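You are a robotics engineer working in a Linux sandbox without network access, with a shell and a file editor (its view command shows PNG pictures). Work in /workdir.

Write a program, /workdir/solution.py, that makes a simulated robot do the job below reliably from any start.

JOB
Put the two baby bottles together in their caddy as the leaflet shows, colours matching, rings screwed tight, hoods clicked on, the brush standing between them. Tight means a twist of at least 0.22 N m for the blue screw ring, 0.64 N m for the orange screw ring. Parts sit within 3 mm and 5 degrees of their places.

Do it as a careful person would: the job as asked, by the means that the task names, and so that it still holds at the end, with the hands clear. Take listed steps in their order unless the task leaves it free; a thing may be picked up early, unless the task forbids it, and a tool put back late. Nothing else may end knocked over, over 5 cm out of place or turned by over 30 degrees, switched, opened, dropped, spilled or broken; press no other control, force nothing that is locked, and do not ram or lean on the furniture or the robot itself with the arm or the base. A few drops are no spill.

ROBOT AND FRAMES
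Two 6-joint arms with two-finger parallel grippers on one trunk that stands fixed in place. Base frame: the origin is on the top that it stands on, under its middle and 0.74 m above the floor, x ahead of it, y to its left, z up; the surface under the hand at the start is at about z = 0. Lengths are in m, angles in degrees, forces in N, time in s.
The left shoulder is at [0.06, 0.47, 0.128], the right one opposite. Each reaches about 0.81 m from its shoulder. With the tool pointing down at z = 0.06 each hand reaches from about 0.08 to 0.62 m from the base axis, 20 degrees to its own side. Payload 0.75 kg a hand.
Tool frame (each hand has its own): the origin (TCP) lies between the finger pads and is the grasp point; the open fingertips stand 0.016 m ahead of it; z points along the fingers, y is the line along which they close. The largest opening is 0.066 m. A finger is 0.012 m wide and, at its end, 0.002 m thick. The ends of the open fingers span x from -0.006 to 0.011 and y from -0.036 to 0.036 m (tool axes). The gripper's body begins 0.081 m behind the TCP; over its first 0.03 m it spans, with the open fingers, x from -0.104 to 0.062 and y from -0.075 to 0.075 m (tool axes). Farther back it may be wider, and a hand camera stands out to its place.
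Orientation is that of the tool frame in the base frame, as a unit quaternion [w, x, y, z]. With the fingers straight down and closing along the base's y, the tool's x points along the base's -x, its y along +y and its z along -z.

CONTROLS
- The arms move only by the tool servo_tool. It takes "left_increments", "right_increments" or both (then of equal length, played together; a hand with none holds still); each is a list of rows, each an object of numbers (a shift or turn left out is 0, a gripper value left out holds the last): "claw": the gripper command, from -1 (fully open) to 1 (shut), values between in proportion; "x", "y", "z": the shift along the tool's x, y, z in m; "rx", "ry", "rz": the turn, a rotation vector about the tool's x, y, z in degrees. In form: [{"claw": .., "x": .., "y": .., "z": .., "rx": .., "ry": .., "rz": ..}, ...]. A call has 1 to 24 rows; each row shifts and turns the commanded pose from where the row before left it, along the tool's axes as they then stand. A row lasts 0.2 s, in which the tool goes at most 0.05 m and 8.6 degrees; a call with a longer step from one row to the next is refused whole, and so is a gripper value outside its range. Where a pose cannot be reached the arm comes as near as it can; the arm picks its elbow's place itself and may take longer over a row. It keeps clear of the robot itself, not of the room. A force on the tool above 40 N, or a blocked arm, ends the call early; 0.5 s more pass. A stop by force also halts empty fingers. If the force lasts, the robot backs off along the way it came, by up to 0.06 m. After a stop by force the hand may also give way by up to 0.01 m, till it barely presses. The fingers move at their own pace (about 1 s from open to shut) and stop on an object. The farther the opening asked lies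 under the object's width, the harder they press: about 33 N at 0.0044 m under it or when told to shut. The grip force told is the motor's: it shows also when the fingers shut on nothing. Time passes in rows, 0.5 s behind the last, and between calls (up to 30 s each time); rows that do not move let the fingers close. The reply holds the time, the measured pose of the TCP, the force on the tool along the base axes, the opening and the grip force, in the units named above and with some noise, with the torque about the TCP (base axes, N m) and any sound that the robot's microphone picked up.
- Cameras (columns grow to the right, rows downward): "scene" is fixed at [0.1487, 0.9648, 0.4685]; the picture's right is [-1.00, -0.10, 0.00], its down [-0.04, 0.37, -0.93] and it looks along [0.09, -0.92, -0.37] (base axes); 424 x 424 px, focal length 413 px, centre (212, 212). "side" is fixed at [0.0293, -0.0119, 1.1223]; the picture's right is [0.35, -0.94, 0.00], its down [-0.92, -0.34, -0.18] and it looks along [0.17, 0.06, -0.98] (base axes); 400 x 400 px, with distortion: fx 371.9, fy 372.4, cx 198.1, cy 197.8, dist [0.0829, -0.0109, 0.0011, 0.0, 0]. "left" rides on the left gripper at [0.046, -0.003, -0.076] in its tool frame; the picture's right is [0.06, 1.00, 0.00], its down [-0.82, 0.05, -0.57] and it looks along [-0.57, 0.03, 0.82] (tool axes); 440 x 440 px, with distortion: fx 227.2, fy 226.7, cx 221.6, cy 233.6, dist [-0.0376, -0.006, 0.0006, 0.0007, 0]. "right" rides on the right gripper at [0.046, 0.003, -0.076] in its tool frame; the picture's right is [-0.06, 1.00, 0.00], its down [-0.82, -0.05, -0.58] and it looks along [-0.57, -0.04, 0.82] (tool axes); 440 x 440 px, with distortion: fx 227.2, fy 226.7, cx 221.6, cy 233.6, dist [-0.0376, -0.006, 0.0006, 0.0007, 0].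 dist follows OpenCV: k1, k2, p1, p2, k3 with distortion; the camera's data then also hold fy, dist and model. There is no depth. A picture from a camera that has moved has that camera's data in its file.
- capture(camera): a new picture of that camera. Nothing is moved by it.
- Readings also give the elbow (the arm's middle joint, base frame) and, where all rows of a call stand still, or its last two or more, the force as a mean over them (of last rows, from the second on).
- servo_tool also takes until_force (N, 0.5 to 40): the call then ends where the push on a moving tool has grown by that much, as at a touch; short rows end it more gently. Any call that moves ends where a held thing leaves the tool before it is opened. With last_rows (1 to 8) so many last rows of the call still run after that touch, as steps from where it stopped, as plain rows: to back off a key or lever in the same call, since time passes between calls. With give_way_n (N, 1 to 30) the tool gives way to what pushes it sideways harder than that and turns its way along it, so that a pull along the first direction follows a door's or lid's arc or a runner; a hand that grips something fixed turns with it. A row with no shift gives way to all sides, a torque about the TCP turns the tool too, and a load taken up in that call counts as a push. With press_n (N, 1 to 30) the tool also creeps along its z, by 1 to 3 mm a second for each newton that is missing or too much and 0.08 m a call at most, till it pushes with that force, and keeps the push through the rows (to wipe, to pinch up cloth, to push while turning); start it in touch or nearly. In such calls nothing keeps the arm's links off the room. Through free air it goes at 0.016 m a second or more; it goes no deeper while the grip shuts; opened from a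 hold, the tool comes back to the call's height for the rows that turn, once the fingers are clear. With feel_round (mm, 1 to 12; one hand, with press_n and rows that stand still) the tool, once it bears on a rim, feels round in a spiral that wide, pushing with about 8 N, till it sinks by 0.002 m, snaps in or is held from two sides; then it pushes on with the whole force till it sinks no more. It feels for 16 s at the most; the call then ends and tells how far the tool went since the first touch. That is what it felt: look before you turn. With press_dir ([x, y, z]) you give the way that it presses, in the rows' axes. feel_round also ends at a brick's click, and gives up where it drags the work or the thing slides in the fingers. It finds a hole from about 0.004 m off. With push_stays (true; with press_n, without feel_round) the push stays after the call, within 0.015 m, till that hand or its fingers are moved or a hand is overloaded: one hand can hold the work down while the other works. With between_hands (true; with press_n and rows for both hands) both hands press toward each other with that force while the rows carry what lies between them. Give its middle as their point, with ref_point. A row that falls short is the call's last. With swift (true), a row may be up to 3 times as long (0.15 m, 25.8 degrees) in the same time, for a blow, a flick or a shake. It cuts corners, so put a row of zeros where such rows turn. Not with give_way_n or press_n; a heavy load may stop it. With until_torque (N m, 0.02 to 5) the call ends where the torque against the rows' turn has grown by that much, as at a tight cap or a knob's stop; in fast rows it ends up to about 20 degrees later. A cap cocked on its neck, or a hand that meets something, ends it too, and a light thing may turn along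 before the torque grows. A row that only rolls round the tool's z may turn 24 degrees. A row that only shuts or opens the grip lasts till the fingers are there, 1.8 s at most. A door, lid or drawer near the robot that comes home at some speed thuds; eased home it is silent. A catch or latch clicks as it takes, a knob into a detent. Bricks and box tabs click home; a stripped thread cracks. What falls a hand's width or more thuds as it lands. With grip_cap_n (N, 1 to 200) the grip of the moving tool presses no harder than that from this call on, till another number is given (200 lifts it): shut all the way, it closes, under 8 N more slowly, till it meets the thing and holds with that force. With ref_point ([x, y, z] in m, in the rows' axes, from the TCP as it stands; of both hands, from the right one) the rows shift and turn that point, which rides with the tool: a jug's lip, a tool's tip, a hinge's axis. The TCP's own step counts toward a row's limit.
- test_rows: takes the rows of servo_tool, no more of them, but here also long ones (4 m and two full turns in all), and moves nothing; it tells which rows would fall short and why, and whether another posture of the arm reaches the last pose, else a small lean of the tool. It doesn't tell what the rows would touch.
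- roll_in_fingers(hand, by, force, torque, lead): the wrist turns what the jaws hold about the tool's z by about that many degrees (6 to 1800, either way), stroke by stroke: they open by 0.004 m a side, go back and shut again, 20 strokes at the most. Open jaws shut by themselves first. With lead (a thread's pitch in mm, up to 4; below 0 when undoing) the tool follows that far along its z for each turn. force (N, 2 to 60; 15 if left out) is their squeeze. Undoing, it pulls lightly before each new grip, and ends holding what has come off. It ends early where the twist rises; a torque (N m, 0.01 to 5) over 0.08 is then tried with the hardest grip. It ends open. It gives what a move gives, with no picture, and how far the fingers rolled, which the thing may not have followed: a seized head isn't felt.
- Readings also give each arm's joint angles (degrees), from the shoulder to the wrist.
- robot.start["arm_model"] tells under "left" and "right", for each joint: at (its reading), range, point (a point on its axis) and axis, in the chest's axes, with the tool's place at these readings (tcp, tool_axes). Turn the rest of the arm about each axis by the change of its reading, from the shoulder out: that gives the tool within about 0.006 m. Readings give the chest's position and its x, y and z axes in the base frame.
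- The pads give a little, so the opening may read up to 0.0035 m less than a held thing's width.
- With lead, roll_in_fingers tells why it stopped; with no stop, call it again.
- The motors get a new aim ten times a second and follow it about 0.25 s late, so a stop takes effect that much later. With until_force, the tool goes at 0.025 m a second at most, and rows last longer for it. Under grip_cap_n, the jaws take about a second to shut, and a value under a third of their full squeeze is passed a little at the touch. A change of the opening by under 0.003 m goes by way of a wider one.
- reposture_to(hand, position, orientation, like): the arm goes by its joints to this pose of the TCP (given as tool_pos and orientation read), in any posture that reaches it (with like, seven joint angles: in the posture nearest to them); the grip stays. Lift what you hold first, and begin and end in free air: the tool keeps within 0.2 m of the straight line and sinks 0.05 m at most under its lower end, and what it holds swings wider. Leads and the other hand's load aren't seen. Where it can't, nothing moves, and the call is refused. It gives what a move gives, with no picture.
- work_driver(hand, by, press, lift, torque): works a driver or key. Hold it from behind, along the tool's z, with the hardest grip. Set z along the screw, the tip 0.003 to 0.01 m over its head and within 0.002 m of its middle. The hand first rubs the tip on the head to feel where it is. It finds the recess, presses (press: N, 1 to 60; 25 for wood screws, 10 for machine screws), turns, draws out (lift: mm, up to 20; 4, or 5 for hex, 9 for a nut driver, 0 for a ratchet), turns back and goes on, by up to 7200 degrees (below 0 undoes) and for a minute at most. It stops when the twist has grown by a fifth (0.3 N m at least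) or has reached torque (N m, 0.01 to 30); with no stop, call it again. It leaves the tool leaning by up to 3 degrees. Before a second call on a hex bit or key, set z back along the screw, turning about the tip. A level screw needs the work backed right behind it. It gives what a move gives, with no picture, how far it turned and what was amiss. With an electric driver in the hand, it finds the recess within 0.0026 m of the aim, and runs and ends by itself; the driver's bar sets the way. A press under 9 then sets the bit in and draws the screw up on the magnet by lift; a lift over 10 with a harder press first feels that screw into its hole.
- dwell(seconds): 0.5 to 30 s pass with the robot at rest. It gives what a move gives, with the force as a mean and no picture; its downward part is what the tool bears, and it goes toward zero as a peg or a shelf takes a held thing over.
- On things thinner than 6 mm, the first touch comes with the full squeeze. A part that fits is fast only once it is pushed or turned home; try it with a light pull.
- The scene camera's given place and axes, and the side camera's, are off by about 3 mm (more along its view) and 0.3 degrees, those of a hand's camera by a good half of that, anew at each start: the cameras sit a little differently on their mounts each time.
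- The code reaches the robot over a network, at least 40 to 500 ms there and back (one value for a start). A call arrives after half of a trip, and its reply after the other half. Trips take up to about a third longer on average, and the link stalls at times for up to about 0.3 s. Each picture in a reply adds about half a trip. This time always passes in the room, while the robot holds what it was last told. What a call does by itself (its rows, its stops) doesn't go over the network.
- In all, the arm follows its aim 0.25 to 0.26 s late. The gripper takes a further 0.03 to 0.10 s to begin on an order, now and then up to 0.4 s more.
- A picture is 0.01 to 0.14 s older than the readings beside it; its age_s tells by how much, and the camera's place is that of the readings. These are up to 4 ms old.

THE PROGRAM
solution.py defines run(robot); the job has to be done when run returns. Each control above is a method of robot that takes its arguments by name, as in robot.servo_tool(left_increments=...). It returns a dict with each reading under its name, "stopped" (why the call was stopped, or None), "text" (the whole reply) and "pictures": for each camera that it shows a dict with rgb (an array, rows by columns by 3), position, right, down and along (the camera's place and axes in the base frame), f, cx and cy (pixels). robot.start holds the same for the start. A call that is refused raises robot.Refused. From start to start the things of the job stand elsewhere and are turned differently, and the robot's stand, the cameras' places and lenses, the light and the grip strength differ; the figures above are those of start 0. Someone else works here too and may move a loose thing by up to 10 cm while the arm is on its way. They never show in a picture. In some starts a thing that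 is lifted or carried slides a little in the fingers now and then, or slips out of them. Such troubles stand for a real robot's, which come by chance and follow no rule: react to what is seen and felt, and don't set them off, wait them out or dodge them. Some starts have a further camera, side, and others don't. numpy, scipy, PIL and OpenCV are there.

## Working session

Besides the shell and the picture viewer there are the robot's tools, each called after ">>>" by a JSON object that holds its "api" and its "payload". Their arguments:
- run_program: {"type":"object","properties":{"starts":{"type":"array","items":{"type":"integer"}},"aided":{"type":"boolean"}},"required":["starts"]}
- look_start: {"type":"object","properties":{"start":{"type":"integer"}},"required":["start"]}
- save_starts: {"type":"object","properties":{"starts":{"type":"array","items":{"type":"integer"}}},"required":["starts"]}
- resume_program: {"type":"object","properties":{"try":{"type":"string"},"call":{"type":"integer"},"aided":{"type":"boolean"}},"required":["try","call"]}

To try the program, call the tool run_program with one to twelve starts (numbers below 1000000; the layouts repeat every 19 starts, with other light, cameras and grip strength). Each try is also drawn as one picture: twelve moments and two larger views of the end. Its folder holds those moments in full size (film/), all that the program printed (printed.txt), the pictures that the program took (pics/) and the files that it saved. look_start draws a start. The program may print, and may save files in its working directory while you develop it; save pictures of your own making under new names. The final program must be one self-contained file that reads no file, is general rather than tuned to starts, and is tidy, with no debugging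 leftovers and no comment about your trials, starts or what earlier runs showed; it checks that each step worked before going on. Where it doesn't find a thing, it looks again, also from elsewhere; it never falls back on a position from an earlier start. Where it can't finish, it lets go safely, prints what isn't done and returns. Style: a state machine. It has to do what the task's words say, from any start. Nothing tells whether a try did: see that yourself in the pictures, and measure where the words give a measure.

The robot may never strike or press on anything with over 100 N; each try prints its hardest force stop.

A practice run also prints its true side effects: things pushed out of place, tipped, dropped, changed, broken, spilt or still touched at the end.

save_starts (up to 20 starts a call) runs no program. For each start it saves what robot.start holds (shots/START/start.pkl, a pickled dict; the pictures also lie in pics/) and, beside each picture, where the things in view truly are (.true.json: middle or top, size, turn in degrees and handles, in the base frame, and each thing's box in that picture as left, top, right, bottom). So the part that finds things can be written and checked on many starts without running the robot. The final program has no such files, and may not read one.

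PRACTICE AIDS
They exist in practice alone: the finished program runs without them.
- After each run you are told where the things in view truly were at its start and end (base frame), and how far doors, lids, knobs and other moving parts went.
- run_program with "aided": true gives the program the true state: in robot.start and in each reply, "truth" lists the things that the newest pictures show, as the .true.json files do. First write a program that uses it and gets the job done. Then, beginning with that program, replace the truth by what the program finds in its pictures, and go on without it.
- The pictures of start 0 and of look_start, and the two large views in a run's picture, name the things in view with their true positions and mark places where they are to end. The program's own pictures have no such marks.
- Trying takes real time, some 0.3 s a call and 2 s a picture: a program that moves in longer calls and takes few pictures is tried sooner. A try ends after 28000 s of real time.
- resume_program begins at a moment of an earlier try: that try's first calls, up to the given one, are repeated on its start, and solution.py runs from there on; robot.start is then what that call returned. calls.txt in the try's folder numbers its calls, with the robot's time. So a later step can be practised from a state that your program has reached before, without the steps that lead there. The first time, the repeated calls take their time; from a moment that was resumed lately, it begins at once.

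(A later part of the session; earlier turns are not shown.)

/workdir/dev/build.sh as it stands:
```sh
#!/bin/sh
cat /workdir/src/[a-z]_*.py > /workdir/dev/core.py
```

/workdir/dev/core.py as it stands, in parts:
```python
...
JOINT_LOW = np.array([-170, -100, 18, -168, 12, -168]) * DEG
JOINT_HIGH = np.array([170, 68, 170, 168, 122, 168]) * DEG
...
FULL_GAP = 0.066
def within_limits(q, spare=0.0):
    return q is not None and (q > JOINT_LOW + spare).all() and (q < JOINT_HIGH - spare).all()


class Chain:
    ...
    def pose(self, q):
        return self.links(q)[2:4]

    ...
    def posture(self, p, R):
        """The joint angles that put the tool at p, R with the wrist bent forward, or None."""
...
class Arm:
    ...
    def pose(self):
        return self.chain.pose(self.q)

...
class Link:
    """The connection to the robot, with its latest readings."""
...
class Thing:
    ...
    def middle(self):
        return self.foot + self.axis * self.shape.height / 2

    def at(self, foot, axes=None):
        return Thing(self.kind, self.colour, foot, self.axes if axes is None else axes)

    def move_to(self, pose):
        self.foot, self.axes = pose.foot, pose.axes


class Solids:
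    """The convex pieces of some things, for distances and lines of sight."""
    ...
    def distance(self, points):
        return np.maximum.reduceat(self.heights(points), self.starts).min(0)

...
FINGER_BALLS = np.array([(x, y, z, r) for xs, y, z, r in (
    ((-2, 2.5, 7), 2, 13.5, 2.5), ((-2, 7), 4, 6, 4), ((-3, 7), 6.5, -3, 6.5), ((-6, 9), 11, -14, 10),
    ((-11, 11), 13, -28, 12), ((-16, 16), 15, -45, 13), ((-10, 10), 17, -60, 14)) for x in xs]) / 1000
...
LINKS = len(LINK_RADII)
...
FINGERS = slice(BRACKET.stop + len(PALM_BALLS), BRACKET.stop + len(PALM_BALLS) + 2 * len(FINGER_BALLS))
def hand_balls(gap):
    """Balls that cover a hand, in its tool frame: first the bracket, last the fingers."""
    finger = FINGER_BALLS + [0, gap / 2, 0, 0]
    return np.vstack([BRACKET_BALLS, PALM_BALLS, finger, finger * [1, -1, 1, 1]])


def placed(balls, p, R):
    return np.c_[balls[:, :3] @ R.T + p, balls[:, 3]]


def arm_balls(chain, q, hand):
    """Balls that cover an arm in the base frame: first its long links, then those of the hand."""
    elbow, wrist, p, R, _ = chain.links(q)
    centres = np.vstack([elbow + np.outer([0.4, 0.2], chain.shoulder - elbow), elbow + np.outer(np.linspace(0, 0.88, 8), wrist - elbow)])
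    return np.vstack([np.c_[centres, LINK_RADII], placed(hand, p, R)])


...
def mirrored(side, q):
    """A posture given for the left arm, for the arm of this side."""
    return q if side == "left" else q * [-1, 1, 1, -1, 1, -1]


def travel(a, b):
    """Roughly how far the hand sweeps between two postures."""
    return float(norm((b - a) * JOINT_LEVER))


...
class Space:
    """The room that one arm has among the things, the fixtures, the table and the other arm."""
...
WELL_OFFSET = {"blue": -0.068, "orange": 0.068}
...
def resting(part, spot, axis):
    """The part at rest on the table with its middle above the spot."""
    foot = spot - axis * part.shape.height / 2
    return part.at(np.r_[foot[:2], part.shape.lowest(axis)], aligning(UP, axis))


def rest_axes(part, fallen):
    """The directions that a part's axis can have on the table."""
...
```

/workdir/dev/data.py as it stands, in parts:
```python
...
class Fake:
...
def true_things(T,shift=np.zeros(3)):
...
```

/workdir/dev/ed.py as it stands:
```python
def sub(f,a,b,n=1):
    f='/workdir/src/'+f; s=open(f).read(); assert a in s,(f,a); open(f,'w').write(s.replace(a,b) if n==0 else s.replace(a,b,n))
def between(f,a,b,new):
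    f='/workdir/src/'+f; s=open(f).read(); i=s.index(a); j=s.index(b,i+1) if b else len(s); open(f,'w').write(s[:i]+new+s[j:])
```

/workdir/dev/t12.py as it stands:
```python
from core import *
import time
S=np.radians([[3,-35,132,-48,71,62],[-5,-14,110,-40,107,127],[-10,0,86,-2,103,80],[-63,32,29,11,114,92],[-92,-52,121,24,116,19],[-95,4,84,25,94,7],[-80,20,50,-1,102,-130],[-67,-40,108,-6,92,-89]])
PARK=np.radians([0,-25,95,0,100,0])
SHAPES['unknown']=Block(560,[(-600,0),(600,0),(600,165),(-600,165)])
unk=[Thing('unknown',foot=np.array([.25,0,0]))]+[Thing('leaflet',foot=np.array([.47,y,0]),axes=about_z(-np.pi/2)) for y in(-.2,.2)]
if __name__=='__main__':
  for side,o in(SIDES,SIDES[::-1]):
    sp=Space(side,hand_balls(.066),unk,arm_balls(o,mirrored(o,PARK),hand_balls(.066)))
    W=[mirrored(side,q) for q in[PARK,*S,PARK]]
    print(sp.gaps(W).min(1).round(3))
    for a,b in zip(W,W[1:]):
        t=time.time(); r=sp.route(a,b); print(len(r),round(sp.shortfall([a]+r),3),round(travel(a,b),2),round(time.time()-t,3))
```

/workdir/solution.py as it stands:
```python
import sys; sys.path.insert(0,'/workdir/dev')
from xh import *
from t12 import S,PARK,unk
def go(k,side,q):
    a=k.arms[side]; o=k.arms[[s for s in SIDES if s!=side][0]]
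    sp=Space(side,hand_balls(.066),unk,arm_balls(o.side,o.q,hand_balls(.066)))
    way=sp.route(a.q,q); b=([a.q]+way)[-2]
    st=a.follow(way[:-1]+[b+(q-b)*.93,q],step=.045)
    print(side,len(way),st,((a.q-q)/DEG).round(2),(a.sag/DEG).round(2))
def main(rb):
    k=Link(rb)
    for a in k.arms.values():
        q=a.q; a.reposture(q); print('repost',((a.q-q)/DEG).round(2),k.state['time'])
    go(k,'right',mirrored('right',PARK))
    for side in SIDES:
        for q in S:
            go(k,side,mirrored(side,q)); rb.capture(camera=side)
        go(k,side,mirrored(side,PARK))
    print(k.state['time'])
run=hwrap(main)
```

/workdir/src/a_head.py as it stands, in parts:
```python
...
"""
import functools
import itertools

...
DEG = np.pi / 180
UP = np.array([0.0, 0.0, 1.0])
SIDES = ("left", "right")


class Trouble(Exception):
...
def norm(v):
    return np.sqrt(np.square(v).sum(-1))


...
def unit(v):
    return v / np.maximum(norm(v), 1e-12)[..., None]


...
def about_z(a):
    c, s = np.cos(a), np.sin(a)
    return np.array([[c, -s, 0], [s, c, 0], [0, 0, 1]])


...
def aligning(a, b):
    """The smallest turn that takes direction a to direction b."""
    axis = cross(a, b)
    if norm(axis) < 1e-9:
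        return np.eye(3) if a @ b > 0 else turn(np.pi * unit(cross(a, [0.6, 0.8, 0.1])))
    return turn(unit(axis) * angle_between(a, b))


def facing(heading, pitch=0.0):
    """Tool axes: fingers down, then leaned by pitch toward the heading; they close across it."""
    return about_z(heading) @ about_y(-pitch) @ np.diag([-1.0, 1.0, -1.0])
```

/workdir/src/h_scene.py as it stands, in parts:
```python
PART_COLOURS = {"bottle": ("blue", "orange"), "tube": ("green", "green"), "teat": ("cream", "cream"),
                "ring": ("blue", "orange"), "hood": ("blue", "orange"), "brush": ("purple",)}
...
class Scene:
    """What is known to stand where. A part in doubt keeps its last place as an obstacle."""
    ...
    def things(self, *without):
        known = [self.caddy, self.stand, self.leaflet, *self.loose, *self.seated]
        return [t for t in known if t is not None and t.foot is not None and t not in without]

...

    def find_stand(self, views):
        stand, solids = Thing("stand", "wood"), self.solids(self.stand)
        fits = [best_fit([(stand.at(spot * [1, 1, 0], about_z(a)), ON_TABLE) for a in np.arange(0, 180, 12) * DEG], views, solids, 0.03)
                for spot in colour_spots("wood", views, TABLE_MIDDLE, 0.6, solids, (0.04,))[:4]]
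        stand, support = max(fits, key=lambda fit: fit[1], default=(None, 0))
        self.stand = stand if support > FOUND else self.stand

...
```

```bash
cd /workdir; ls -t dev | head -80 | tr '\n' ' '; ls runs | tr '\n' ' '; ls shots | tr '\n' ' '; ls shots/3 shots/3/pics; cat dev/harness.py; grep -l until_torque dev/*.py runs/*/*.py 2>/dev/null
```

```text
core.py ed.py t22.py t21.py t20.py t19.py t18.py data.py t17.py t13.py t16.py t14.py t15.py __pycache__ t12.py t11.py xh.py build.sh t10.py t9.py jarm.py harness.py t8.py t7.py vis.py t6.py plot.py t5.py t4.py t3.py t2.py mont.py t1.py kin.py 003_start0 004_start0 004_start1 004_start7 005_start0 005_start5 006_start0 007_start0 008_start0 009_start0 010_start0 011_start0 012_start0 013_start0 014_start0 015_start0 016_start0 017_start0 017_start1 017_start2 018_start0 019_start0 020_start0 021_start0 022_start0 023_start0 024_start6 024_start7 025_start38 025_start39 025_start40 025_start41 025_start46 025_start48 025_start50 025_start52 025_start54 025_start56 0 1 10 1001 1002 1003 1004 1005 1006 1007 1008 11 12 13 14 15 16 17 18 19 2 20 25 26 27 3 31 4 44 45 5 50 6 63 64 69 7 8 9 shots/3:
pics
start.pkl

shots/3/pics:
000_left.json
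000_left.png
000_left.true.json
000_right.json
000_right.png
000_right.true.json
000_scene.json
000_scene.png
000_scene.true.json
000_side.json
000_side.png
000_side.true.json
import pickle, time, numpy as np
from kin import *
class Log:
    "wraps the robot; keeps every call and reply"
    def __init__(s,robot):
        s._r=robot; s.log=[('start',{},robot.start,None)]; s.start=robot.start; s.Refused=robot.Refused; s.last=robot.start; s.note=None
    def __getattr__(s,n):
        f=getattr(s._r,n)
        def g(**k):
            r=f(**k); s.log.append((n,k,r,s.note))
            if 'time' in r and 'left_tool_pos' in r: s.last=r
            return r
        return g
    def save(s): pickle.dump(s.log,open('log.pkl','wb'))
def short(r,h):
    return f"t={r['time']:.1f} p={r[h+'_tool_pos']} q={r[h+'_orientation']} F={r[h+'_ft_force']} T={r[h+'_ft_torque']} gap={r[h+'_finger_gap']} gf={r[h+'_gripper_force']} j={r[h+'_joint angles']} stop={r['stopped']}"
class Arm:
    def __init__(s,rb,h):
        s.rb=rb; s.h=h; s.sync()
    def sync(s):
        s.p,s.R=s.meas()
    def meas(s):
        r=s.rb.last; return np.array(r[s.h+'_tool_pos']),Rq(r[s.h+'_orientation'])
    def rows(s,p,R,step=0.03,turn=7,claw=None):
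        w=logR(s.R.T@R); d=np.array(p)-s.p
        n=max(1,int(np.ceil(max(np.linalg.norm(d)/step,np.degrees(np.linalg.norm(w))/turn))))
        out=[]; Rc=s.R
        for i in range(n):
            t=Rc.T@d/n; a=np.degrees(w/n)
            row=dict(x=t[0],y=t[1],z=t[2],rx=a[0],ry=a[1],rz=a[2])
            row={k:float(v) for k,v in row.items()}
            if claw is not None: row['claw']=claw
            out.append(row); Rc=Rc@rv(w/n)
        s.p=np.array(p,float); s.R=R
        return out
    def go(s,p,R,step=0.03,turn=7,claw=None,hold=1,**k):
        rows=s.rows(p,R,step,turn,claw)+[{}]*hold
        for i in range(0,len(rows),24):
            s.rb.note=(s.h,s.p.copy(),s.R.copy())
            r=s.rb.servo_tool(**{s.h+'_increments':rows[i:i+24]},**k)
            if r['stopped']: print('STOP',r['stopped']); s.sync(); break
        return r
def truth(r,name):
    return [t for t in r['truth'] if name in t['name']]

BAND=np.radians([0.2,0.5,0.42,0.08,0.08,0.2])
class CArm:
    "calibrated arm with dead band compensation"
    def __init__(s,rb,h,dq):
        s.rb=rb; s.h=h; s.dq=np.radians(dq); s.push=np.zeros(6); s.q=joints(rb.last,h); s.read(); s.cp,s.cR=fk(h,s.q)
    def read(s):
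        r=s.rb.last; q=ik(s.h,np.array(r[s.h+'_tool_pos']),Rq(r[s.h+'_orientation']),joints(r,s.h))
        s.q=q if q is not None else joints(r,s.h); return s.q
    def pose(s): return fk(s.h,s.read()+s.dq)
    def resync(s): s.push[:]=0; s.cp,s.cR=fk(s.h,s.read())
    def plan(s,way,step=0.03,turn=7,comp=True):
        q=s.read().copy(); p0,R0=s.pose(); push=s.push.copy()
        qc=ik(s.h,s.cp,s.cR,q); bias=qc-q-BAND*push; rows=[]; cp,cR=s.cp,s.cR
        for p,R in way:
            p=np.array(p,float); w=logR(R0.T@R); n=max(1,int(np.ceil(max(np.linalg.norm(p-p0)/step,np.degrees(np.linalg.norm(w))/turn))))
            for i in range(1,n+1):
                qn=ik(s.h,p0+(p-p0)*i/n,R0@rv(w*i/n),q+s.dq)
                assert ok(qn),('unreachable',p,qn)
                qn=qn-s.dq; d=qn-q
                if comp: push=np.clip(push+np.sign(d)*2*np.clip((np.abs(d)-np.radians(.03))/np.radians(.06),0,1),-1,1)
                q=qn; p1,R1=fk(s.h,q+bias+BAND*push)
                t=cR.T@(p1-cp); a=np.degrees(logR(cR.T@R1)); rows.append({k:float(v) for k,v in zip(('x','y','z','rx','ry','rz'),np.r_[t,a])}); cp,cR=p1,R1
            p0,R0=p,R
        return rows,cp,cR,push
    def go(s,p,R,step=0.03,turn=7,claw=None,hold=2,via=(),comp=True,**k):
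        rows,s.cp,s.cR,s.push=s.plan(list(via)+[(p,R)],step,turn,comp)
        rows+=[{} for _ in range(hold)]
        if claw is not None: rows[0]['claw']=claw
        for i in range(0,len(rows),24):
            r=s.rb.servo_tool(**{s.h+'_increments':rows[i:i+24]},**k)
            if r['stopped']: print('STOP',r['stopped']); s.resync(); break
        return r
    def err(s,p,R):
        p1,R1=s.pose(); return (p1-p)*1000,np.degrees(logR(R1@R.T))
    def settle(s,p,R,tol=0.6,n=6,**k):
        s.go(p,R,**k); out=[]
        for i in range(n):
            e,a=s.err(p,R); out.append(round(float(np.linalg.norm(e)),1))
            if np.linalg.norm(e)<tol and np.linalg.norm(a)<.6: break
            s.go(p,R)
        print('settle',s.h,out,np.round(s.err(p,R),1).tolist())
    def claw(s,c,n=1,**k):
        return s.rb.servo_tool(**{s.h+'_increments':[{'claw':c}]+[{}]*(n-1)},**k)
    def raw(s,rows,**k):
        r=s.rb.servo_tool(**{s.h+'_increments':rows},**k)
        for w in rows:
            s.cp=s.cp+s.cR@[w.get(a,0) for a in 'xyz']; s.cR=s.cR@rv(np.radians([w.get(a,0) for a in('rx','ry','rz')]))
        if r['stopped'] or k.get('press_n'): s.resync()
        return r
    def show(s,tag=''):
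        p,R=s.pose(); r=s.rb.last; h=s.h
        print(tag,h,'p',np.round(p*1000,1),'z',np.round(R[:,2],3),'yaw %.0f'%np.degrees(np.arctan2(-R[0,1],R[1,1])),'F',r[h+'_ft_force'],'T',r[h+'_ft_torque'],'gap',r[h+'_finger_gap'],r[h+'_gripper_force'],'stop',r['stopped'],extra(r))
def extra(r):
    skip=('tool_pos','orientation','ft_force','ft_torque','finger_gap','gripper_force','joint angles','elbow','chest','time:','joints allow','mean force')
    return [l for l in r['text'].split('\n') if not any(k in l for k in skip)]
DQ0={'left':[0.31,0.33,-0.22,-0.22,0.7,-2.3],'right':[-0.73,-0.18,-0.16,2.13,0.57,-2.76]}
def things(rb,names=None):
    for n,k,r,_ in rb.log[::-1]:
        if 'truth' in r:
            for t in r['truth']:
                if names is None or any(x in t['name'] for x in names): print('   T',t['name'],t['centre'],'yaw',t['yaw'],'tilt',t['tilt'],t['foot_top_z'])
            return
def wrap(main):
    import sys,traceback
    def run(robot):
        rb=Log(robot); old=sys.stdout; sys.stdout=open('out.txt','w'); np.set_printoptions(suppress=True,linewidth=200)
        try: main(rb)
        except Exception: traceback.print_exc(file=sys.stdout); traceback.print_exc(file=old)
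        finally: rb.save(); sys.stdout.flush(); sys.stdout=old
    return run
def up(a,z):
    p,R=a.pose(); return a.go([p[0],p[1],z],R)
def over(a,xy,z,R,safe=0.2,**k):
    p,R0=a.pose(); s=max(safe,z)
    a.go([xy[0],xy[1],s],R,via=[([p[0],p[1],max(s,p[2])],R0)]); a.settle([xy[0],xy[1],z],R,tol=1.0,n=4,**k)
def lower(a,xy,zs,R,step=0.01):
    for z in zs:
        a.go([xy[0],xy[1],z],R,step=step,hold=1); a.show('  z%.3f'%z)
def gap2claw(g): return 1-2*g/0.066
def snap(rb,*cams,names=None):
    for c in cams: rb.capture(camera=c)
    things(rb,names)
def fine(a,p,R,n=5,tol=0.7):
    "approach from above in two stages, then trim sideways with the wrist"
    p=np.array(p,float)
    a.go(p+[0,0,0.012],R,step=0.02); a.go(p+[0,0,0.003],R,step=0.005,hold=1); out=[]
    for i in range(n):
        e,_=a.err(p,R); out.append(np.round(e,1).tolist())
        if np.linalg.norm(e[:2])<tol and abs(e[2])<1.2: break
        trim(a,p,R)
    print('fine',a.h,out)
def trim(a,p,R,zt=1.2):
    q=a.read()+a.dq; p0,R0=a.pose(); e=p-p0
    if abs(e[2])*1000>zt or np.linalg.norm(e[:2])>0.004: return a.go(p,R,hold=1)
    J=jac(a.h,q); d=np.linalg.lstsq(J[:2,3:5],e[:2],rcond=None)[0]; q=q+np.r_[0,0,0,d,0]
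    return a.go(*fk(a.h,q),hold=1)
def touch(a,xy,R,zmin,step=0.0015,f=3.5):
    z=a.pose()[0][2]; F=[]
    while z>zmin:
        z0=a.pose()[0][2]; z=z0-step; r=a.go([*xy,z],R,hold=2); a.show('  touch'); F.append(r[a.h+'_mean force'][2])
        if F[-1]>min(F)+f: return True
def where(rb,name,near):
    for n,k,r,_ in rb.log[::-1]:
        if 'truth' in r:
            c=[t for t in r['truth'] if name in t['name']]
            if c: return min(c,key=lambda t:np.hypot(t['centre'][0]-near[0],t['centre'][1]-near[1]))
runs/014_start0/solution.py
runs/015_start0/solution.py
runs/016_start0/solution.py
runs/021_start0/solution.py
```

```bash
cd /workdir; for r in 014 016 021; do echo "== $r"; cat runs/${r}_start0/solution.py | cut -c1-260; done; echo; cut -c1-200 runs/021_start0/out.txt | head -60
```

```text
== 014
import sys; sys.path.insert(0,'/workdir/dev')
from harness import *
OW=(0.2973,-0.0538); BW=(0.3067,0.0818)
N=['orange f','orange s','caddy']
def main(rb):
    L,R=[CArm(rb,h,DQ0[h]) for h in ['left','right']]
    for k in range(3):
        R.claw(-1); R.go([*OW,0.14],down(170),turn=8); R.go([*OW,0.138],down(170)); R.show('at'); R.claw(1); R.show('grip')
        for i in range(3):
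            r=R.raw([{'rz':15.}]*6,press_n=8,until_torque=0.5); R.show('turn'); snap(rb,'left',names=N)
run=wrap(main)
== 016
import sys; sys.path.insert(0,'/workdir/dev')
from harness import *
OW=(0.2973,-0.0538); BW=(0.3067,0.0818)
N=['orange f','orange s','caddy']
def main(rb):
    L,R=[CArm(rb,h,DQ0[h]) for h in ['left','right']]
    R.raw([{'z':-0.004}]); R.show('unload'); R.claw(-1); R.show('open')
    H=down(-35,70); P=np.array([*OW,0.068])
    L.go([0.2,0.06,0.14],down(-45,65)); L.settle(P-H[:,2]*0.06,H,n=2); snap(rb,'left','side',names=N); L.settle(P,H,n=3); L.show('at'); L.claw(1); L.show('hold'); snap(rb,'left','right','side','scene',names=N)
    for k in range(2):
        z=0.134
        R.claw(-1); R.go([*OW,z],down(170),turn=8,via=[([*OW,z],down(30))]); R.go([*OW,z],down(170)); R.show('at'); R.claw(1); R.show('grip')
        for i in range(6):
            r=R.raw([{'rz':7.5,'z':0.00008}]*6,until_torque=0.25); R.show('turn'); L.show('    ')
            if r['stopped']: break
        snap(rb,'left',names=N)
        if r['stopped']: break
    for i in range(14):
        r=R.raw([{'rz':2.},{},{}]); R.show('tight'); L.show('    ')
        if i%3==2: snap(rb,'left',names=N)
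run=wrap(main)
== 021
import sys; sys.path.insert(0,'/workdir/dev')
from xh import *
OW=(0.2973,-0.0538); BW=(0.3067,0.0818)
N=['orange f','orange s','caddy']
def main(rb):
    k,L,R=setup(rb)
    R.send([{'z':-0.004}]); R.set_gap(.066); R.aim=R.joints_read(); R.slide(V(*OW,.21)); R.reposture(R.q); jgo(R,[.27,-.2,.24],D(50,20)); L.reposture(L.q)
    H=D(-35,90); P=V(*OW,0.073)-H[:,2]*.004
    jgo(L,P-H[:,2]*.07+[0,0,.1],H); print(np.degrees(L.q)); L.slide(P-H[:,2]*0.06,H); st(L,P-H[:,2]*0.06,H); snap(rb,'left',names=N); L.slide(P); st(L,P,H); L.set_gap(0); show(L,'hold'); snap(rb,'left','right',names=N)
    z=0.137; over(R,OW,.205,D(60),safe=.22); R.slide(V(*OW,z+.02)); st(R,V(*OW,z+.02),D(60))
    done=False
    for n in range(4):
        q=R.q; q[5]=-150*DEG; R.follow([q]); M=R.pose[1]; M=aligning(M[:,2],-UP)@M; R.slide(V(*OW,z)); st(R,V(*OW,z),M,across=.001); R.set_gap(0); show(R,'grip'); snap(rb,'left',names=N)
        for i in range(6):
            s=R.send(R.rows_to([R.aim+[0,0,0,0,0,50*DEG]],.03),until_torque=0.2); show(R,'turn'); show(L,'    ')
            if s: done=True; break
        snap(rb,'left',names=N)
        if done: break
        R.relax(); R.set_gap(.066); z-=.002
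    for i in range(16):
        R.send(R.rows_to([R.aim+[0,0,0,0,0,3*DEG]],.03)+[{},{}]); show(R,'tight'); show(L,'    '); print('   lag',np.degrees(R.aim-R.joints_read()).round(1))
        if i%3==2: snap(rb,'left',names=N)
        if R.reading('ft_torque')[2]>1.0: break
    snap(rb,'left',names=N)
run=hwrap(main)

[-88.00684425  21.18172634 116.69155314 -61.53044012 -65.01560451  37.08322954]
settle left True 4 calls [-0.6  0.8 -3.4] -> [ 0.2  0.2 -0.8] [ 0.1 -0.3  0.2] sag [ 0.05 -0.94 -0.32  0.21 -0.39  0.1 ]
   T bottle caddy [0.302, 0.014, 0.015] yaw -94.0 tilt 0 [0.0, 0.03]
   T orange feeding bottle [0.298, -0.053, 0.067] yaw 64.0 tilt 0 [0.008, 0.126]
   T orange screw ring [0.298, -0.053, 0.132] yaw 17.0 tilt 0 [0.118, 0.146]
settle left True 1 calls [0.7 1.7 0. ] -> [-0.3 -0.3  0. ] [ 0.3 -0.2  0. ] sag [ 0.06 -0.87 -0.42  0.44 -0.28 -0.07]
hold left p [294.2 -51.6  72.8] z [ 0.82  -0.572 -0.002] yaw -35 F [ 0.   1.  -0.2] T [0.03, 0.04, -0.03] gap 0.0524 
   T bottle caddy [0.302, 0.014, 0.015] yaw -94.0 tilt 0 [0.0, 0.03]
   T orange feeding bottle [0.297, -0.055, 0.067] yaw 64.0 tilt 0 [0.008, 0.126]
   T orange screw ring [0.297, -0.055, 0.133] yaw 17.0 tilt 0 [0.118, 0.147]
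settle right True 2 calls [ 0.7  0.9 -5.9] -> [ 0.1 -0.  -1.8] [-0.4  0.3  0. ] sag [ 0.19 -1.33 -0.27  0.03  0.04 -0.09]
settle right True 4 calls [-1.6 -2.9 -5.3] -> [-0.2 -0.2 -0.1] [0.3 0.1 0.3] sag [ 0.19 -1.12 -0.83 -0.01  0.09  0.16]
settle right True 1 calls [-0.2  0.4  3. ] -> [0.  0.4 1.5] [ 0.6 -0.2  0.4] sag [ 0.18 -0.95 -0.79 -0.04  0.13 -0.06]
grip right p [296.8 -53.8 137.5] z [ 0.002  0.004 -1.   ] yaw -150 F [-1.  -2.4  0.2] T [-0.01, -0.04, -0.06] gap 0.0548 
   T bottle caddy [0.302, 0.014, 0.015] yaw -94.0 tilt 0 [0.0, 0.03]
   T orange feeding bottle [0.297, -0.055, 0.068] yaw 64.0 tilt 1 [0.008, 0.127]
   T orange screw ring [0.297, -0.055, 0.133] yaw 17.0 tilt 0 [0.119, 0.147]
turn right p [297.3 -53.4 137.2] z [ 0.002  0.002 -1.   ] yaw 160 F [-0.3 -2.2  1.3] T [0.04, 0.0, 0.1] gap 0.0548 
     left p [295.  -51.7  73.6] z [ 0.82  -0.573  0.002] yaw -35 F [ 0.9  0.1 -0.6] T [-0.12, -0.07, -0.04] gap 0.0523 
turn right p [297.5 -53.5 136.9] z [ 0.002  0.001 -1.   ] yaw 111 F [-0.9 -2.   0.5] T [0.04, -0.09, 0.13] gap 0.0548 
     left p [295.1 -51.7  73.8] z [ 0.82  -0.572  0.002] yaw -35 F [-0.3  2.2 -0.3] T [-0.06, 0.0, -0.07] gap 0.0523 
turn right p [297.5 -53.2 136.4] z [ 0.002 -0.001 -1.   ] yaw 61 F [-1.  -3.4 -0.5] T [0.15, -0.11, 0.1] gap 0.0548 
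     left p [295.3 -51.5  73.9] z [ 0.82  -0.572  0.002] yaw -35 F [-1.7  1.9 -0.7] T [0.04, 0.08, -0.06] gap 0.0523 
turn right p [297.4 -53.2 136.1] z [ 0.001 -0.001 -1.   ] yaw 11 F [-0.8 -0.7 -0.4] T [0.07, -0.02, 0.06] gap 0.0548 
     left p [295.3 -51.5  74.1] z [ 0.82  -0.572  0.003] yaw -35 F [ 0.  -0.2 -0.2] T [-0.04, 0.02, -0.02] gap 0.0523 
turn right p [297.5 -52.9 135.7] z [ 0.001 -0.004 -1.   ] yaw -39 F [-1.4 -4.6 -0.9] T [0.35, -0.2, 0.1] gap 0.0548 
     left p [295.2 -51.4  74.2] z [ 0.82  -0.572  0.003] yaw -35 F [-1.3  2.1  0.1] T [-0.2, 0.16, -0.1] gap 0.0523 
turn right p [297.5 -52.8 134.6] z [ 0.001 -0.003 -1.   ] yaw -89 F [ 0.5 -0.2  0.8] T [0.02, -0.09, 0.1] gap 0.0548 
     left p [295.2 -51.4  73.6] z [ 0.82  -0.572  0.001] yaw -35 F [0.  0.9 0.1] T [-0.01, 0.03, -0.05] gap 0.0523 
   T bottle caddy [0.302, 0.014, 0.015] yaw -94.0 tilt 0 [0.0, 0.03]
   T orange feeding bottle [0.298, -0.055, 0.068] yaw 65.0 tilt 0 [0.009, 0.127]
   T orange screw ring [0.298, -0.054, 0.13] yaw 78.0 tilt 0 [0.116, 0.144]
settle right True 0 calls [ 0.3  1.  -1.1] -> [ 0.3  1.  -1.1] [-0.2 -0.3  0.2] sag [ 0.18 -1.09 -0.62 -0.04  0.02 -0.21]
grip right p [297.6 -53.1 134. ] z [ 0.006 -0.004 -1.   ] yaw -149 F [ 2.5  4.1 -0. ] T [0.1, -0.05, 0.0] gap 0.0539 
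   T bottle caddy [0.302, 0.014, 0.015] yaw -94.0 tilt 0 [0.0, 0.03]
   T orange feeding bottle [0.298, -0.055, 0.068] yaw 65.0 tilt 0 [0.009, 0.127]
   T orange screw ring [0.298, -0.055, 0.13] yaw 78.0 tilt 0 [0.116, 0.144]
turn right p [297.1 -53.6 134.3] z [ 0.007 -0.003 -1.   ] yaw 168 F [-0.6  1.1  0.4] T [0.03, 0.01, -0.59] gap 0.0539 ['stopped in row 6 (right hand): the torque grew by the amount asked; the commande
     left p [294.9 -51.8  74. ] z [ 0.819 -0.574  0.004] yaw -35 F [-0.1 -1.9  0.2] T [0.1, 0.02, 0.45] gap 0.0524 ['stopped in row 6 (right hand): the torque grew by the amount asked; the commanded p
   T bottle caddy [0.302, 0.014, 0.015] yaw -94.0 tilt 0 [0.0, 0.03]
   T orange feeding bottle [0.298, -0.055, 0.069] yaw 65.0 tilt 0 [0.009, 0.128]
   T orange screw ring [0.298, -0.055, 0.13] yaw 35.0 tilt 0 [0.116, 0.144]
tight right p [297.  -53.6 134.3] z [ 0.009 -0.003 -1.   ] yaw 168 F [ 0.3 -0.7  0.3] T [-0.01, -0.07, 0.37] gap 0.0539 
     left p [294.8 -51.8  74. ] z [ 0.819 -0.574  0.004] yaw -35 F [-0.1  0.3 -0.2] T [-0.08, 0.1, -0.35] gap 0.0523 
   lag [-0.   0.  -0.   0.1  0.   2.8]
tight right p [296.8 -53.6 134.2] z [ 0.008 -0.004 -1.   ] yaw 165 F [ 0.  -1.1  0.2] T [0.1, -0.09, 0.64] gap 0.0539 
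     left p [294.7 -51.8  74. ] z [ 0.819 -0.574  0.004] yaw -35 F [-0.   1.2  0.3] T [-0.15, 0.05, -0.59] gap 0.0523 
   lag [-0.1  0.  -0.   0.1 -0.   3.4]
tight right p [296.7 -53.5 134.1] z [ 0.011 -0.005 -1.   ] yaw 163 F [ 0.9 -0.5  1.2] T [0.06, -0.06, 0.83] gap 0.0539 
     left p [294.6 -51.9  74.1] z [ 0.818 -0.575  0.004] yaw -35 F [ 0.2  2.4 -0.2] T [-0.07, 0.04, -0.7] gap 0.0523 
   lag [-0.1  0.  -0.1  0.2  0.   3.4]
   T bottle caddy [0.302, 0.014, 0.015] yaw -94.0 tilt 0 [0.0, 0.03]
   T orange feeding bottle [0.297, -0.055, 0.068] yaw 65.0 tilt 0 [0.009, 0.128]
   T orange screw ring [0.297, -0.055, 0.13] yaw 30.0 tilt 0 [0.116, 0.144]
tight right p [296.5 -53.8 133.7] z [ 0.01  -0.007 -1.   ] yaw 160 F [ 0.5 -1.8 -0.1] T [0.12, -0.13, 0.91] gap 0.0539 
     left p [294.5 -52.   74. ] z [ 0.818 -0.575  0.004] yaw -35 F [-0.1  2.9  0.1] T [-0.1, 0.05, -0.83] gap 0.0523 
   lag [-0.1  0.  -0.1  0.2 -0.   3.7]
tight right p [295.5 -53.2 134.1] z [ 0.008 -0.005 -1.   ] yaw 157 F [-0.4 -2.  -0.1] T [0.02, -0.12, 0.77] gap 0.0539 
     left p [294.2 -52.3  74. ] z [ 0.817 -0.577  0.004] yaw -35 F [ 1.1  0.2 -0.3] T [-0.09, 0.01, -0.71] gap 0.052 
   lag [-0.2  0.  -0.1  0.1 -0.1  3.4]
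```

```bash
cd /workdir; export OMP_NUM_THREADS=1 OPENBLAS_NUM_THREADS=1; cat > src/i_grip.py <<'E'


# --------------------------------------------------------------------------------------- grips

PAD = np.array([0.002, 0.0, 0.010])
SPIN_STEP = 15 * DEG
TILTS = np.array([0, 10, -10, 20, -20, 30, 45, 60, 75, 90, 105, 120, 150, 180]) * DEG
PARK = np.array([0, -25, 95, 0, 100, 0]) * DEG
HOVER = 0.075
# Where a part can be gripped: its width there, and how near its foot the fingers may come.
GRIP_SITES = {"bottle": ((0.0432, 0.103), (0.0542, 0.07), (0.0542, 0.02)), "tube": ((0.042, 0.0635), (0.0076, 0.035)),
              "teat": ((0.0336, 0.0055),), "ring": ((0.0554, 0.004),), "hood": ((0.056, 0.008),), "brush": ((0.0152, 0.098),)}

Station = collections.namedtuple("Station", "cost side grip path")


class Grip:
    """How a hand holds a part: the part's pose in the tool frame, and its width between the fingers."""

    def __init__(self, part, width, lowest, tilt, pad=PAD):
        axes = facing(0, tilt).T
        height = lowest + (0.016 - pad[2]) * max(np.cos(tilt), 0) + 0.008 * abs(np.sin(tilt))
        self.held, self.width, self.tilt = part.at(pad - height * axes[:, 2], axes), width, tilt
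        self.opening = min(width + 0.022, FULL_GAP) if width else 0.0

    def suits_hand(self):
        balls = hand_balls(self.width)
        gaps = Solids([self.held]).distance(balls[:, :3]) - balls[:, 3]
        return gaps[:-2 * len(FINGER_BALLS)].min() > 0.004 and gaps.min() > -0.003

    def tool_near(self, pose, R):
        """The tool's pose, with axes as near to R as may be, when the part has this pose."""
        R = aligning(R @ self.held.axis, pose.axis) @ R
        p = pose.foot - R @ self.held.foot
        fingers = placed(hand_balls(self.opening)[-2 * len(FINGER_BALLS):], p, R)
        return p + UP * np.clip(0.003 - np.min(fingers[:, 2] - fingers[:, 3]), 0, 0.004), R

    def tools_around(self, pose):
        return [self.tool_near(pose, pose.axes @ about_z(spin) @ self.held.axes.T) for spin in np.arange(0, 2 * np.pi, SPIN_STEP)]

    def part_at(self, p, R):
        return self.held.at(p + R @ self.held.foot, R @ self.held.axes)

    def take(self, pose, p, R):
        """Notes where the part lies in the hand; the fingers keep it midway between them."""
        foot, axes = R.T @ (pose.foot - p), R.T @ pose.axes
        self.held = pose.at(foot * [1, 0, 1], aligning(axes[:, 2], unit(axes[:, 2] * [1, 0, 1])) @ axes)


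def strain(q):
    """A cost for a posture near the end of a joint's range or of the arm's reach."""
    spare = np.minimum(q - JOINT_LOW, JOINT_HIGH - q) / (np.array([20, 15, 30, 25, 15, 25]) * DEG)
    return float(np.sum(np.maximum(1 - spare, 0) ** 2))


def from_above(p, R):
    return p, p + 0.4 * HOVER * UP, p + HOVER * UP


def from_behind(p, R):
    back = p - 0.055 * R[:, 2]
    return p, back, back + 0.04 * UP, back + 0.1 * UP


class Planner:
    """Chooses arms, grips and postures."""

    def __init__(self, arms, scene):
        self.arms, self.scene = arms, scene

    def balls(self, side, q):
        return arm_balls(self.arms[side].chain, q, hand_balls(FULL_GAP))

    def stations(self, side, grip, pose, things, way=from_above, other=None):
        """The ways in which an arm can get at a part in this pose; None stands for each that fails."""
        chain, hand = self.arms[side].chain, hand_balls(grip.opening)
        space = Space(chain, hand, things, self.balls(OTHER[side], mirrored(OTHER[side], PARK) if other is None else other))
        margins = np.full(LINKS + len(hand), 0.03)
        margins[FINGERS] = 0.014

        def station(p, R):
            path = []
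            for point in way(p, R):
                path.append(chain.posture(point, R))
                if not within_limits(path[-1], 2 * DEG) or np.abs(path[-1] - path[0]).max() > 45 * DEG:
                    return None
            balls = arm_balls(chain, path[0], hand)
            room = space.gaps(path, -1.0).min(0) / margins
            if room.min() < 0.14 or np.min((balls[:, 2] - balls[:, 3]) / margins) < 0.14:
                return None
            return Station(np.sum(np.maximum(1 - room, 0) ** 3) + max(map(strain, path)), side, grip, path)
        return [station(p, R) for p, R in grip.tools_around(pose)]

    def best_station(self, side, grip, pose, part, start):
        found = filter(None, self.stations(side, grip, pose, self.scene.around(pose, part)))
        return min((s._replace(cost=s.cost + 0.4 * travel(start, s.path[-1])) for s in found), key=lambda s: s.cost, default=None)

    def transfer(self, part, source, target):
        """The best stations to pick a part up and to put it down with one grip, or None."""
        best, least = None, np.inf
        for tilt, (rank, site) in itertools.product(TILTS, enumerate(GRIP_SITES[part.kind])):
            grip, cost = Grip(part, *site, tilt), abs(tilt) / (40 * DEG) + 1.5 * rank
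            if cost > least or not grip.suits_hand() or not self.scene.admits(grip, target):
                continue
            for side in SIDES:
                pick = self.best_station(side, grip, source, part, self.arms[side].q)
                place = pick and self.best_station(side, grip, target, part, pick.path[-1])
                if place and cost + pick.cost + place.cost < least:
                    best, least = (pick, place), cost + pick.cost + place.cost
        return best
E
cd dev; python - <<'E'
from ed import *
sub('a_head.py','import functools\n','import collections\nimport functools\n')
sub('a_head.py','SIDES = ("left", "right")\n','SIDES = ("left", "right")\nOTHER = {"left": "right", "right": "left"}\n')
sub('h_scene.py','''    def find_stand(''','''    def around(self, pose, part):
        """The things that a hand must keep clear of at a part: not those that it sits on."""
        return self.things(part, *(t for t in self.seated if norm((t.middle - pose.middle)[:2]) < 0.03))

    def admits(self, grip, target):
        return target.foot[2] < 0.05 or grip.width > 0.01

    def find_stand(''')
E
sh build.sh; cat > lay.py <<'E'
from data import *
import json
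def layout(n):
    T={}
    for f in glob.glob(f'/workdir/shots/{n}/pics/*.true.json'):
        d=json.load(open(f)); d=d if isinstance(d,list) else d.get('things',d)
        for t in d: T[(t['name'],tuple(t['centre']))]=t
    TT=true_things(list(T.values())); g=lambda k:[t for t in TT if t.kind==k][0]
    sc=Scene(g('caddy')); sc.stand=g('stand'); sc.leaflet=g('leaflet'); sc.leaflet.foot[2]=0; sc.doubted=[]
    for p in sc.parts:
        c=[t for t in TT if t.kind==p.kind and t.colour==p.colour]
        if not c: print('no',p); continue
        t=c[0]; TT.remove(t)
        if 30<t.tilt<150: t=resting(t,t.centre,rest_axes(t,True)[3])
        p.move_to(t)
    return sc
def fake_arms():
    k=Link(Fake(pickle.load(open('/workdir/shots/0/start.pkl','rb'))))
    for s,a in k.arms.items(): a.joints_read=(lambda s=s:mirrored(s,PARK))
    return k.arms
SEAT={'bottle':.008,'tube':.064,'teat':.135,'ring':.12,'hood':.136,'brush':.008}
def seat(sc,p,w): return p.at(sc.caddy.foot+sc.caddy.axes@[WELL_OFFSET.get(w,0),0,SEAT[p.kind]],np.eye(3))
E
cat > t23.py <<'E'
from lay import *
import sys
arms=fake_arms()
for n in range(int(sys.argv[1]),19,2):
    sc=layout(n); P=Planner(arms,sc); o=[]; t0=time.time()
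    for kind in PART_COLOURS:
        for w in (('blue','orange') if kind!='brush' else (None,)):
            c=[p for p in sc.loose if p.kind==kind and p.foot is not None and (p.colour==w or p.colour not in WELL_OFFSET)]
            if not c: continue
            p=max(c,key=lambda p:p.middle[1]); tg=seat(sc,p,w); r=P.transfer(p,p,tg)
            o.append('%s:%s'%(kind[:2],'NONE' if r is None else '%s%d/%.1f/%.1f'%(r[0].side[0],round(r[0].grip.tilt/DEG),r[0].cost,r[1].cost)))
            p.move_to(tg); sc.loose.remove(p); sc.seated.append(p)
    print(n,'%.0fs'%(time.time()-t0),' '.join(o))
E
(python t23.py 0 > /tmp/a0 2>&1 & python t23.py 1 > /tmp/a1 2>&1; wait); cat /tmp/a0 /tmp/a1
```

```text
0 5s bo:l0/0.2/0.1 bo:r0/0.3/0.1 tu:l0/0.4/0.1 tu:r10/0.3/0.1 te:l0/0.2/0.2 te:r0/0.5/0.2 ri:l0/0.3/0.3 ri:r0/0.3/0.3 ho:l0/0.1/0.3 ho:r0/0.2/0.2 br:l-10/0.7/1.1
2 5s bo:l10/0.4/0.2 bo:r0/0.1/0.1 tu:l20/0.3/0.1 tu:r20/0.4/0.2 te:l-20/0.2/0.3 te:r0/0.3/0.1 ri:r0/0.4/0.1 ri:r0/0.2/0.1 ho:l20/0.2/0.2 ho:r0/0.1/0.2 br:r-10/0.3/1.1
4 5s bo:l0/0.2/0.1 bo:r0/0.4/0.1 tu:l0/0.3/0.2 tu:r0/0.4/0.1 te:l0/0.4/0.3 te:r0/0.2/0.2 ri:l0/0.2/0.3 ri:r0/0.3/0.2 ho:l0/0.2/0.1 ho:r-10/0.3/0.1 br:l0/0.5/0.8
6 6s bo:l0/0.2/0.1 bo:r0/0.2/0.1 tu:NONE tu:r0/0.3/0.1 te:l-10/1.5/0.1 te:r0/0.2/0.2 ri:l0/0.5/0.3 ri:r0/0.4/0.3 ho:l0/0.2/0.2 ho:r0/0.2/0.2 br:l0/0.5/0.8
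8 5s bo:l0/0.4/0.1 bo:r0/0.2/0.1 tu:l0/0.3/0.1 tu:l30/0.4/0.1 te:l0/0.3/0.3 te:r0/0.2/0.2 ri:l0/0.3/0.2 ri:r0/0.3/0.2 ho:l0/0.2/0.3 ho:r0/0.2/0.2 br:r0/0.4/1.3
10 6s bo:l0/0.3/0.1 bo:r0/0.2/0.1 tu:r10/0.2/0.1 tu:r0/0.2/0.2 te:l0/0.3/0.2 te:r0/0.4/0.1 ri:l0/0.4/0.2 ri:r0/0.6/0.3 ho:l0/0.2/0.3 ho:r0/0.2/0.3 br:r-10/0.4/1.1
12 6s bo:l0/0.3/0.1 bo:r0/0.2/0.1 tu:l75/0.4/0.2 tu:r0/0.2/0.2 te:l0/0.3/0.2 te:r0/0.2/0.3 ri:l0/0.2/0.2 ri:r0/0.3/0.3 ho:l0/0.2/0.3 ho:r0/0.2/0.3 br:l75/0.4/1.7
14 7s bo:l0/0.3/0.1 bo:r0/0.2/0.1 tu:l0/0.3/0.2 tu:r0/0.3/0.1 te:l0/0.3/0.2 te:r0/0.4/0.1 ri:l0/0.3/0.3 ri:r0/0.2/0.1 ho:l0/0.2/0.3 ho:r0/0.1/0.2 br:r-10/0.5/1.1
16 7s bo:l0/0.3/0.1 bo:r0/0.2/0.1 tu:l0/0.4/0.1 tu:r10/0.4/0.1 te:r10/0.3/0.4 te:r0/0.3/0.3 ri:l0/0.3/0.3 ri:r0/0.2/0.2 ho:l0/0.2/0.5 ho:r0/0.1/0.3 br:r-10/1.3/1.1
18 6s bo:l0/0.3/0.1 bo:r0/0.2/0.1 tu:l0/0.4/0.2 tu:r0/0.4/0.1 te:l0/0.3/0.2 te:r0/0.7/0.3 ri:l0/0.3/0.3 ri:r0/0.3/0.1 ho:l0/0.2/0.3 ho:r0/0.2/0.2 br:r0/0.3/0.8
1 5s bo:l0/0.3/0.1 bo:r0/0.2/0.1 tu:l20/0.3/0.1 tu:l30/0.3/0.2 te:l0/0.4/0.3 te:r0/0.3/0.1 ri:l0/0.3/0.2 ri:r0/0.2/0.2 ho:l0/0.2/0.2 ho:r0/0.2/0.2 br:r0/0.3/1.3
3 5s bo:l0/0.3/0.1 bo:r0/0.2/0.1 tu:l0/0.2/0.2 tu:r0/0.3/0.1 te:l0/0.3/0.3 te:r0/0.4/0.2 ri:l0/0.2/0.2 ri:r0/0.3/0.2 ho:l0/0.2/0.3 ho:r0/0.2/0.2 br:r-10/0.6/1.2
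5 6s bo:l10/0.3/0.1 bo:r0/0.2/0.1 tu:l10/0.3/0.1 tu:r0/0.5/0.3 te:l-10/0.2/0.3 te:r0/0.4/0.2 ri:l-10/0.3/0.3 ri:r0/0.4/0.2 ho:l10/0.2/0.2 ho:r0/0.2/0.2 br:r0/0.2/0.8
7 5s bo:l0/0.2/0.1 bo:r0/0.3/0.1 tu:l0/0.3/0.2 tu:NONE te:l0/0.2/0.2 te:r0/0.2/0.2 ri:l0/0.5/0.3 ri:r0/0.3/0.2 ho:l0/0.2/0.3 ho:r0/0.2/0.2 br:l-10/0.3/1.1
9 6s bo:l0/0.2/0.1 bo:r0/0.2/0.1 tu:l0/0.4/0.1 tu:r0/0.3/0.3 te:l0/0.3/0.2 te:r0/0.4/0.2 ri:l0/0.3/0.2 ri:r0/0.3/0.3 ho:l0/0.2/0.3 ho:r0/0.2/0.2 br:r-10/0.5/1.1
11 5s bo:l0/0.3/0.1 bo:r0/0.2/0.1 tu:r10/0.3/0.3 tu:r0/0.2/0.1 te:l0/0.2/0.2 te:r0/0.4/0.3 ri:l0/0.2/0.1 ri:r0/0.2/0.2 ho:l0/0.2/0.2 ho:r0/0.2/0.2 br:r-10/0.4/1.3
13 7s bo:l0/0.2/0.1 bo:r0/0.3/0.1 tu:l0/0.1/0.2 tu:r0/0.4/0.1 te:l0/0.4/0.2 te:r0/0.4/0.3 ri:l0/0.4/0.2 ri:r0/0.3/0.2 ho:l0/0.2/0.3 ho:r0/0.2/0.2 br:l0/0.3/1.3
15 7s bo:l0/0.3/0.1 bo:r0/0.2/0.1 tu:l45/1.3/0.1 tu:r0/0.2/0.2 te:l0/0.3/0.3 te:r0/0.4/0.1 ri:l0/0.2/0.3 ri:r0/0.4/0.3 ho:l0/0.3/0.2 ho:r0/0.2/0.3 br:r-10/0.6/1.1
17 6s bo:l0/0.3/0.1 bo:r0/0.2/0.1 tu:l0/0.2/0.1 tu:l20/0.5/0.2 te:l0/0.4/0.2 te:r0/0.7/0.2 ri:l0/0.2/0.3 ri:r0/0.3/0.2 ho:l0/0.2/0.2 ho:r0/0.2/0.2 br:r-10/0.4/1.3
```

```bash
cd /workdir/dev; export OMP_NUM_THREADS=1 OPENBLAS_NUM_THREADS=1; cat > t24.py <<'E'
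from lay import *
import sys
arms=fake_arms()
def runs(st):
    best=[];
    n=len(st)
    for i in range(n):
        r=[]
        while len(r)<n and st[(i+len(r))%n] and (not r or np.abs(st[(i+len(r))%n].path[0]-r[-1].path[0]).max()<40*DEG): r.append(st[(i+len(r))%n])
        if len(r)>len(best): best=r
    return best
for n in range(int(sys.argv[1]),19,2):
    sc=layout(n); P=Planner(arms,sc); t0=time.time()
    for kind in ('bottle','tube','teat','ring'):
        for w in ('blue','orange'):
            c=[p for p in sc.loose if p.kind==kind and p.foot is not None and (p.colour==w or p.colour not in WELL_OFFSET)]
            if not c: continue
            p=c[0]; p.move_to(seat(sc,p,w)); sc.loose.remove(p); sc.seated.append(p)
            if kind=='ring':
                b=[t for t in sc.seated if t.kind=='bottle' and t.colour==w][0]; o=[]
                for hs in SIDES:
                    g=Grip(b,.0542,.057,90*DEG,np.array([0,0,.004])); H=[s for s in P.stations(hs,g,b,sc.around(b,b),from_behind) if s]
                    if not H: o.append(f'{hs[0]}-hold: none'); continue
                    h=min(H,key=lambda s:s.cost); r=[]
                    for t in (0,10,20,30):
                        R=runs(P.stations(OTHER[hs],Grip(p,.0554,.004,t*DEG,np.array([0,0,.01])),p,sc.around(p,p),other=h.path[0])); r.append('%d'%(15*max(len(R)-1,0))+('(%.1f)'%np.median([s.cost for s in R]) if R else ''))
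                    o.append(f'{hs[0]}-hold n{len(H)} c{h.cost:.1f} '+' '.join(r))
                print(n,w[0],np.round(b.foot[:2],2),' | '.join(o))
E
(python t24.py 0 > /tmp/a0 2>&1 & python t24.py 1 > /tmp/a1 2>&1; wait); cat /tmp/a0 /tmp/a1
```

```text
0 b [0.31 0.08] l-hold n4 c0.1 0 0 15(0.7) 75(0.5) | r-hold n1 c1.7 315(0.0) 315(0.0) 270(0.1) 165(0.0)
0 o [ 0.3  -0.05] l-hold n1 c0.4 330(0.0) 315(0.0) 240(0.0) 165(0.0) | r-hold n4 c0.4 0 0 105(0.2) 105(0.1)
2 b [ 0.28 -0.04] l-hold n3 c0.3 315(0.0) 315(0.0) 240(0.0) 210(0.0) | r-hold n2 c0.3 0 75(0.3) 135(0.1) 120(0.1)
2 o [ 0.28 -0.18] l-hold: none | r-hold n2 c0.4 0 0 0 0
4 b [0.29 0.09] l-hold n3 c0.2 0 0 15(0.8) 75(0.5) | r-hold: none
4 o [ 0.28 -0.04] l-hold n1 c0.5 315(0.0) 315(0.0) 240(0.0) 165(0.0) | r-hold n2 c0.3 0 75(0.4) 120(0.1) 120(0.2)
6 b [0.19 0.06] l-hold n1 c0.8 0 120(0.2) 150(0.1) 150(0.0) | r-hold: none
6 o [ 0.18 -0.07] l-hold: none | r-hold n1 c1.0 0 90(0.3) 120(0.0) 150(0.0)
8 b [0.27 0.05] l-hold n5 c0.3 0 75(0.3) 135(0.1) 120(0.1) | r-hold n1 c0.7 315(0.0) 315(0.0) 255(0.1) 180(0.0)
8 o [ 0.27 -0.09] l-hold: none | r-hold n2 c0.2 0 0 45(0.5) 90(0.4)
10 b [0.24 0.02] l-hold n4 c0.6 315(0.3) 195(0.0) 180(0.0) 165(0.0) | r-hold: none
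10 o [ 0.22 -0.12] l-hold: none | r-hold n4 c0.3 0 0 0(0.8) 90(0.5)
12 b [0.3 0.1] l-hold n5 c0.2 0 0 0 75(0.1) | r-hold: none
12 o [ 0.28 -0.04] l-hold n2 c0.4 315(0.0) 315(0.0) 240(0.0) 165(0.0) | r-hold n4 c0.4 0 105(0.2) 135(0.1) 120(0.1)
14 b [0.22 0.01] l-hold n1 c1.0 315(0.0) 240(0.0) 210(0.0) 165(0.0) | r-hold n1 c1.3 315(0.0) 315(0.0) 240(0.0) 180(0.0)
14 o [ 0.23 -0.12] l-hold: none | r-hold n4 c0.3 0 0 0 60(0.2)
16 b [0.28 0.02] l-hold n4 c0.3 0 150(0.1) 165(0.1) 135(0.1) | r-hold n1 c1.0 315(0.0) 255(0.0) 210(0.0) 165(0.0)
16 o [ 0.28 -0.12] l-hold: none | r-hold n5 c0.2 0 0 0 45(0.6)
18 b [0.18 0.  ] l-hold n3 c0.5 330(0.0) 315(0.0) 240(0.0) 210(0.0) | r-hold: none
18 o [ 0.16 -0.13] l-hold: none | r-hold n2 c0.7 0 0 0 75(0.1)
1 b [0.26 0.02] l-hold n3 c0.5 315(0.7) 165(0.0) 165(0.1) 135(0.0) | r-hold n1 c0.8 315(0.0) 315(0.0) 225(0.0) 165(0.0)
1 o [ 0.26 -0.12] l-hold: none | r-hold n3 c0.2 0 0 0 60(0.3)
3 b [0.29 0.04] l-hold n4 c0.3 0 75(0.3) 135(0.1) 120(0.1) | r-hold n1 c1.6 315(0.0) 315(0.0) 225(0.0) 165(0.0)
3 o [ 0.28 -0.1 ] l-hold: none | r-hold n3 c0.2 0 0 0 75(0.5)
5 b [ 0.22 -0.03] l-hold n4 c0.6 315(0.0) 315(0.0) 255(0.0) 225(0.0) | r-hold n2 c1.3 315(0.4) 180(0.0) 180(0.1) 150(0.0)
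5 o [ 0.21 -0.16] l-hold: none | r-hold n2 c0.4 0 0 0 0
7 b [0.23 0.1 ] l-hold n3 c0.2 0 0 60(0.4) 90(0.2) | r-hold: none
7 o [ 0.23 -0.04] l-hold n1 c1.5 315(0.0) 315(0.0) 255(0.0) 180(0.0) | r-hold n3 c0.4 0 150(0.0) 165(0.1) 135(0.0)
9 b [0.23 0.06] l-hold n3 c0.4 0 90(0.3) 135(0.1) 135(0.1) | r-hold: none
9 o [ 0.25 -0.08] l-hold: none | r-hold n3 c0.4 0 0 90(0.2) 120(0.2)
11 b [0.26 0.04] l-hold n3 c0.3 0 105(0.2) 135(0.1) 135(0.1) | r-hold: none
11 o [ 0.24 -0.09] l-hold: none | r-hold n4 c0.2 0 0 60(0.4) 90(0.2)
13 b [0.19 0.1 ] l-hold n1 c0.5 0 0 90(0.1) 120(0.2) | r-hold: none
13 o [ 0.18 -0.04] l-hold: none | r-hold n1 c1.4 315(0.5) 180(0.0) 180(0.0) 165(0.0)
15 b [0.28 0.02] l-hold n3 c0.3 0 135(0.1) 165(0.1) 135(0.1) | r-hold n1 c0.8 315(0.0) 300(0.0) 225(0.1) 165(0.0)
15 o [ 0.28 -0.11] l-hold: none | r-hold n5 c0.2 0 0 0 75(0.6)
17 b [0.25 0.05] l-hold n2 c0.3 0 75(0.4) 120(0.1) 120(0.1) | r-hold: none
17 o [ 0.24 -0.08] l-hold: none | r-hold n3 c0.5 0 0 90(0.2) 120(0.2)
```

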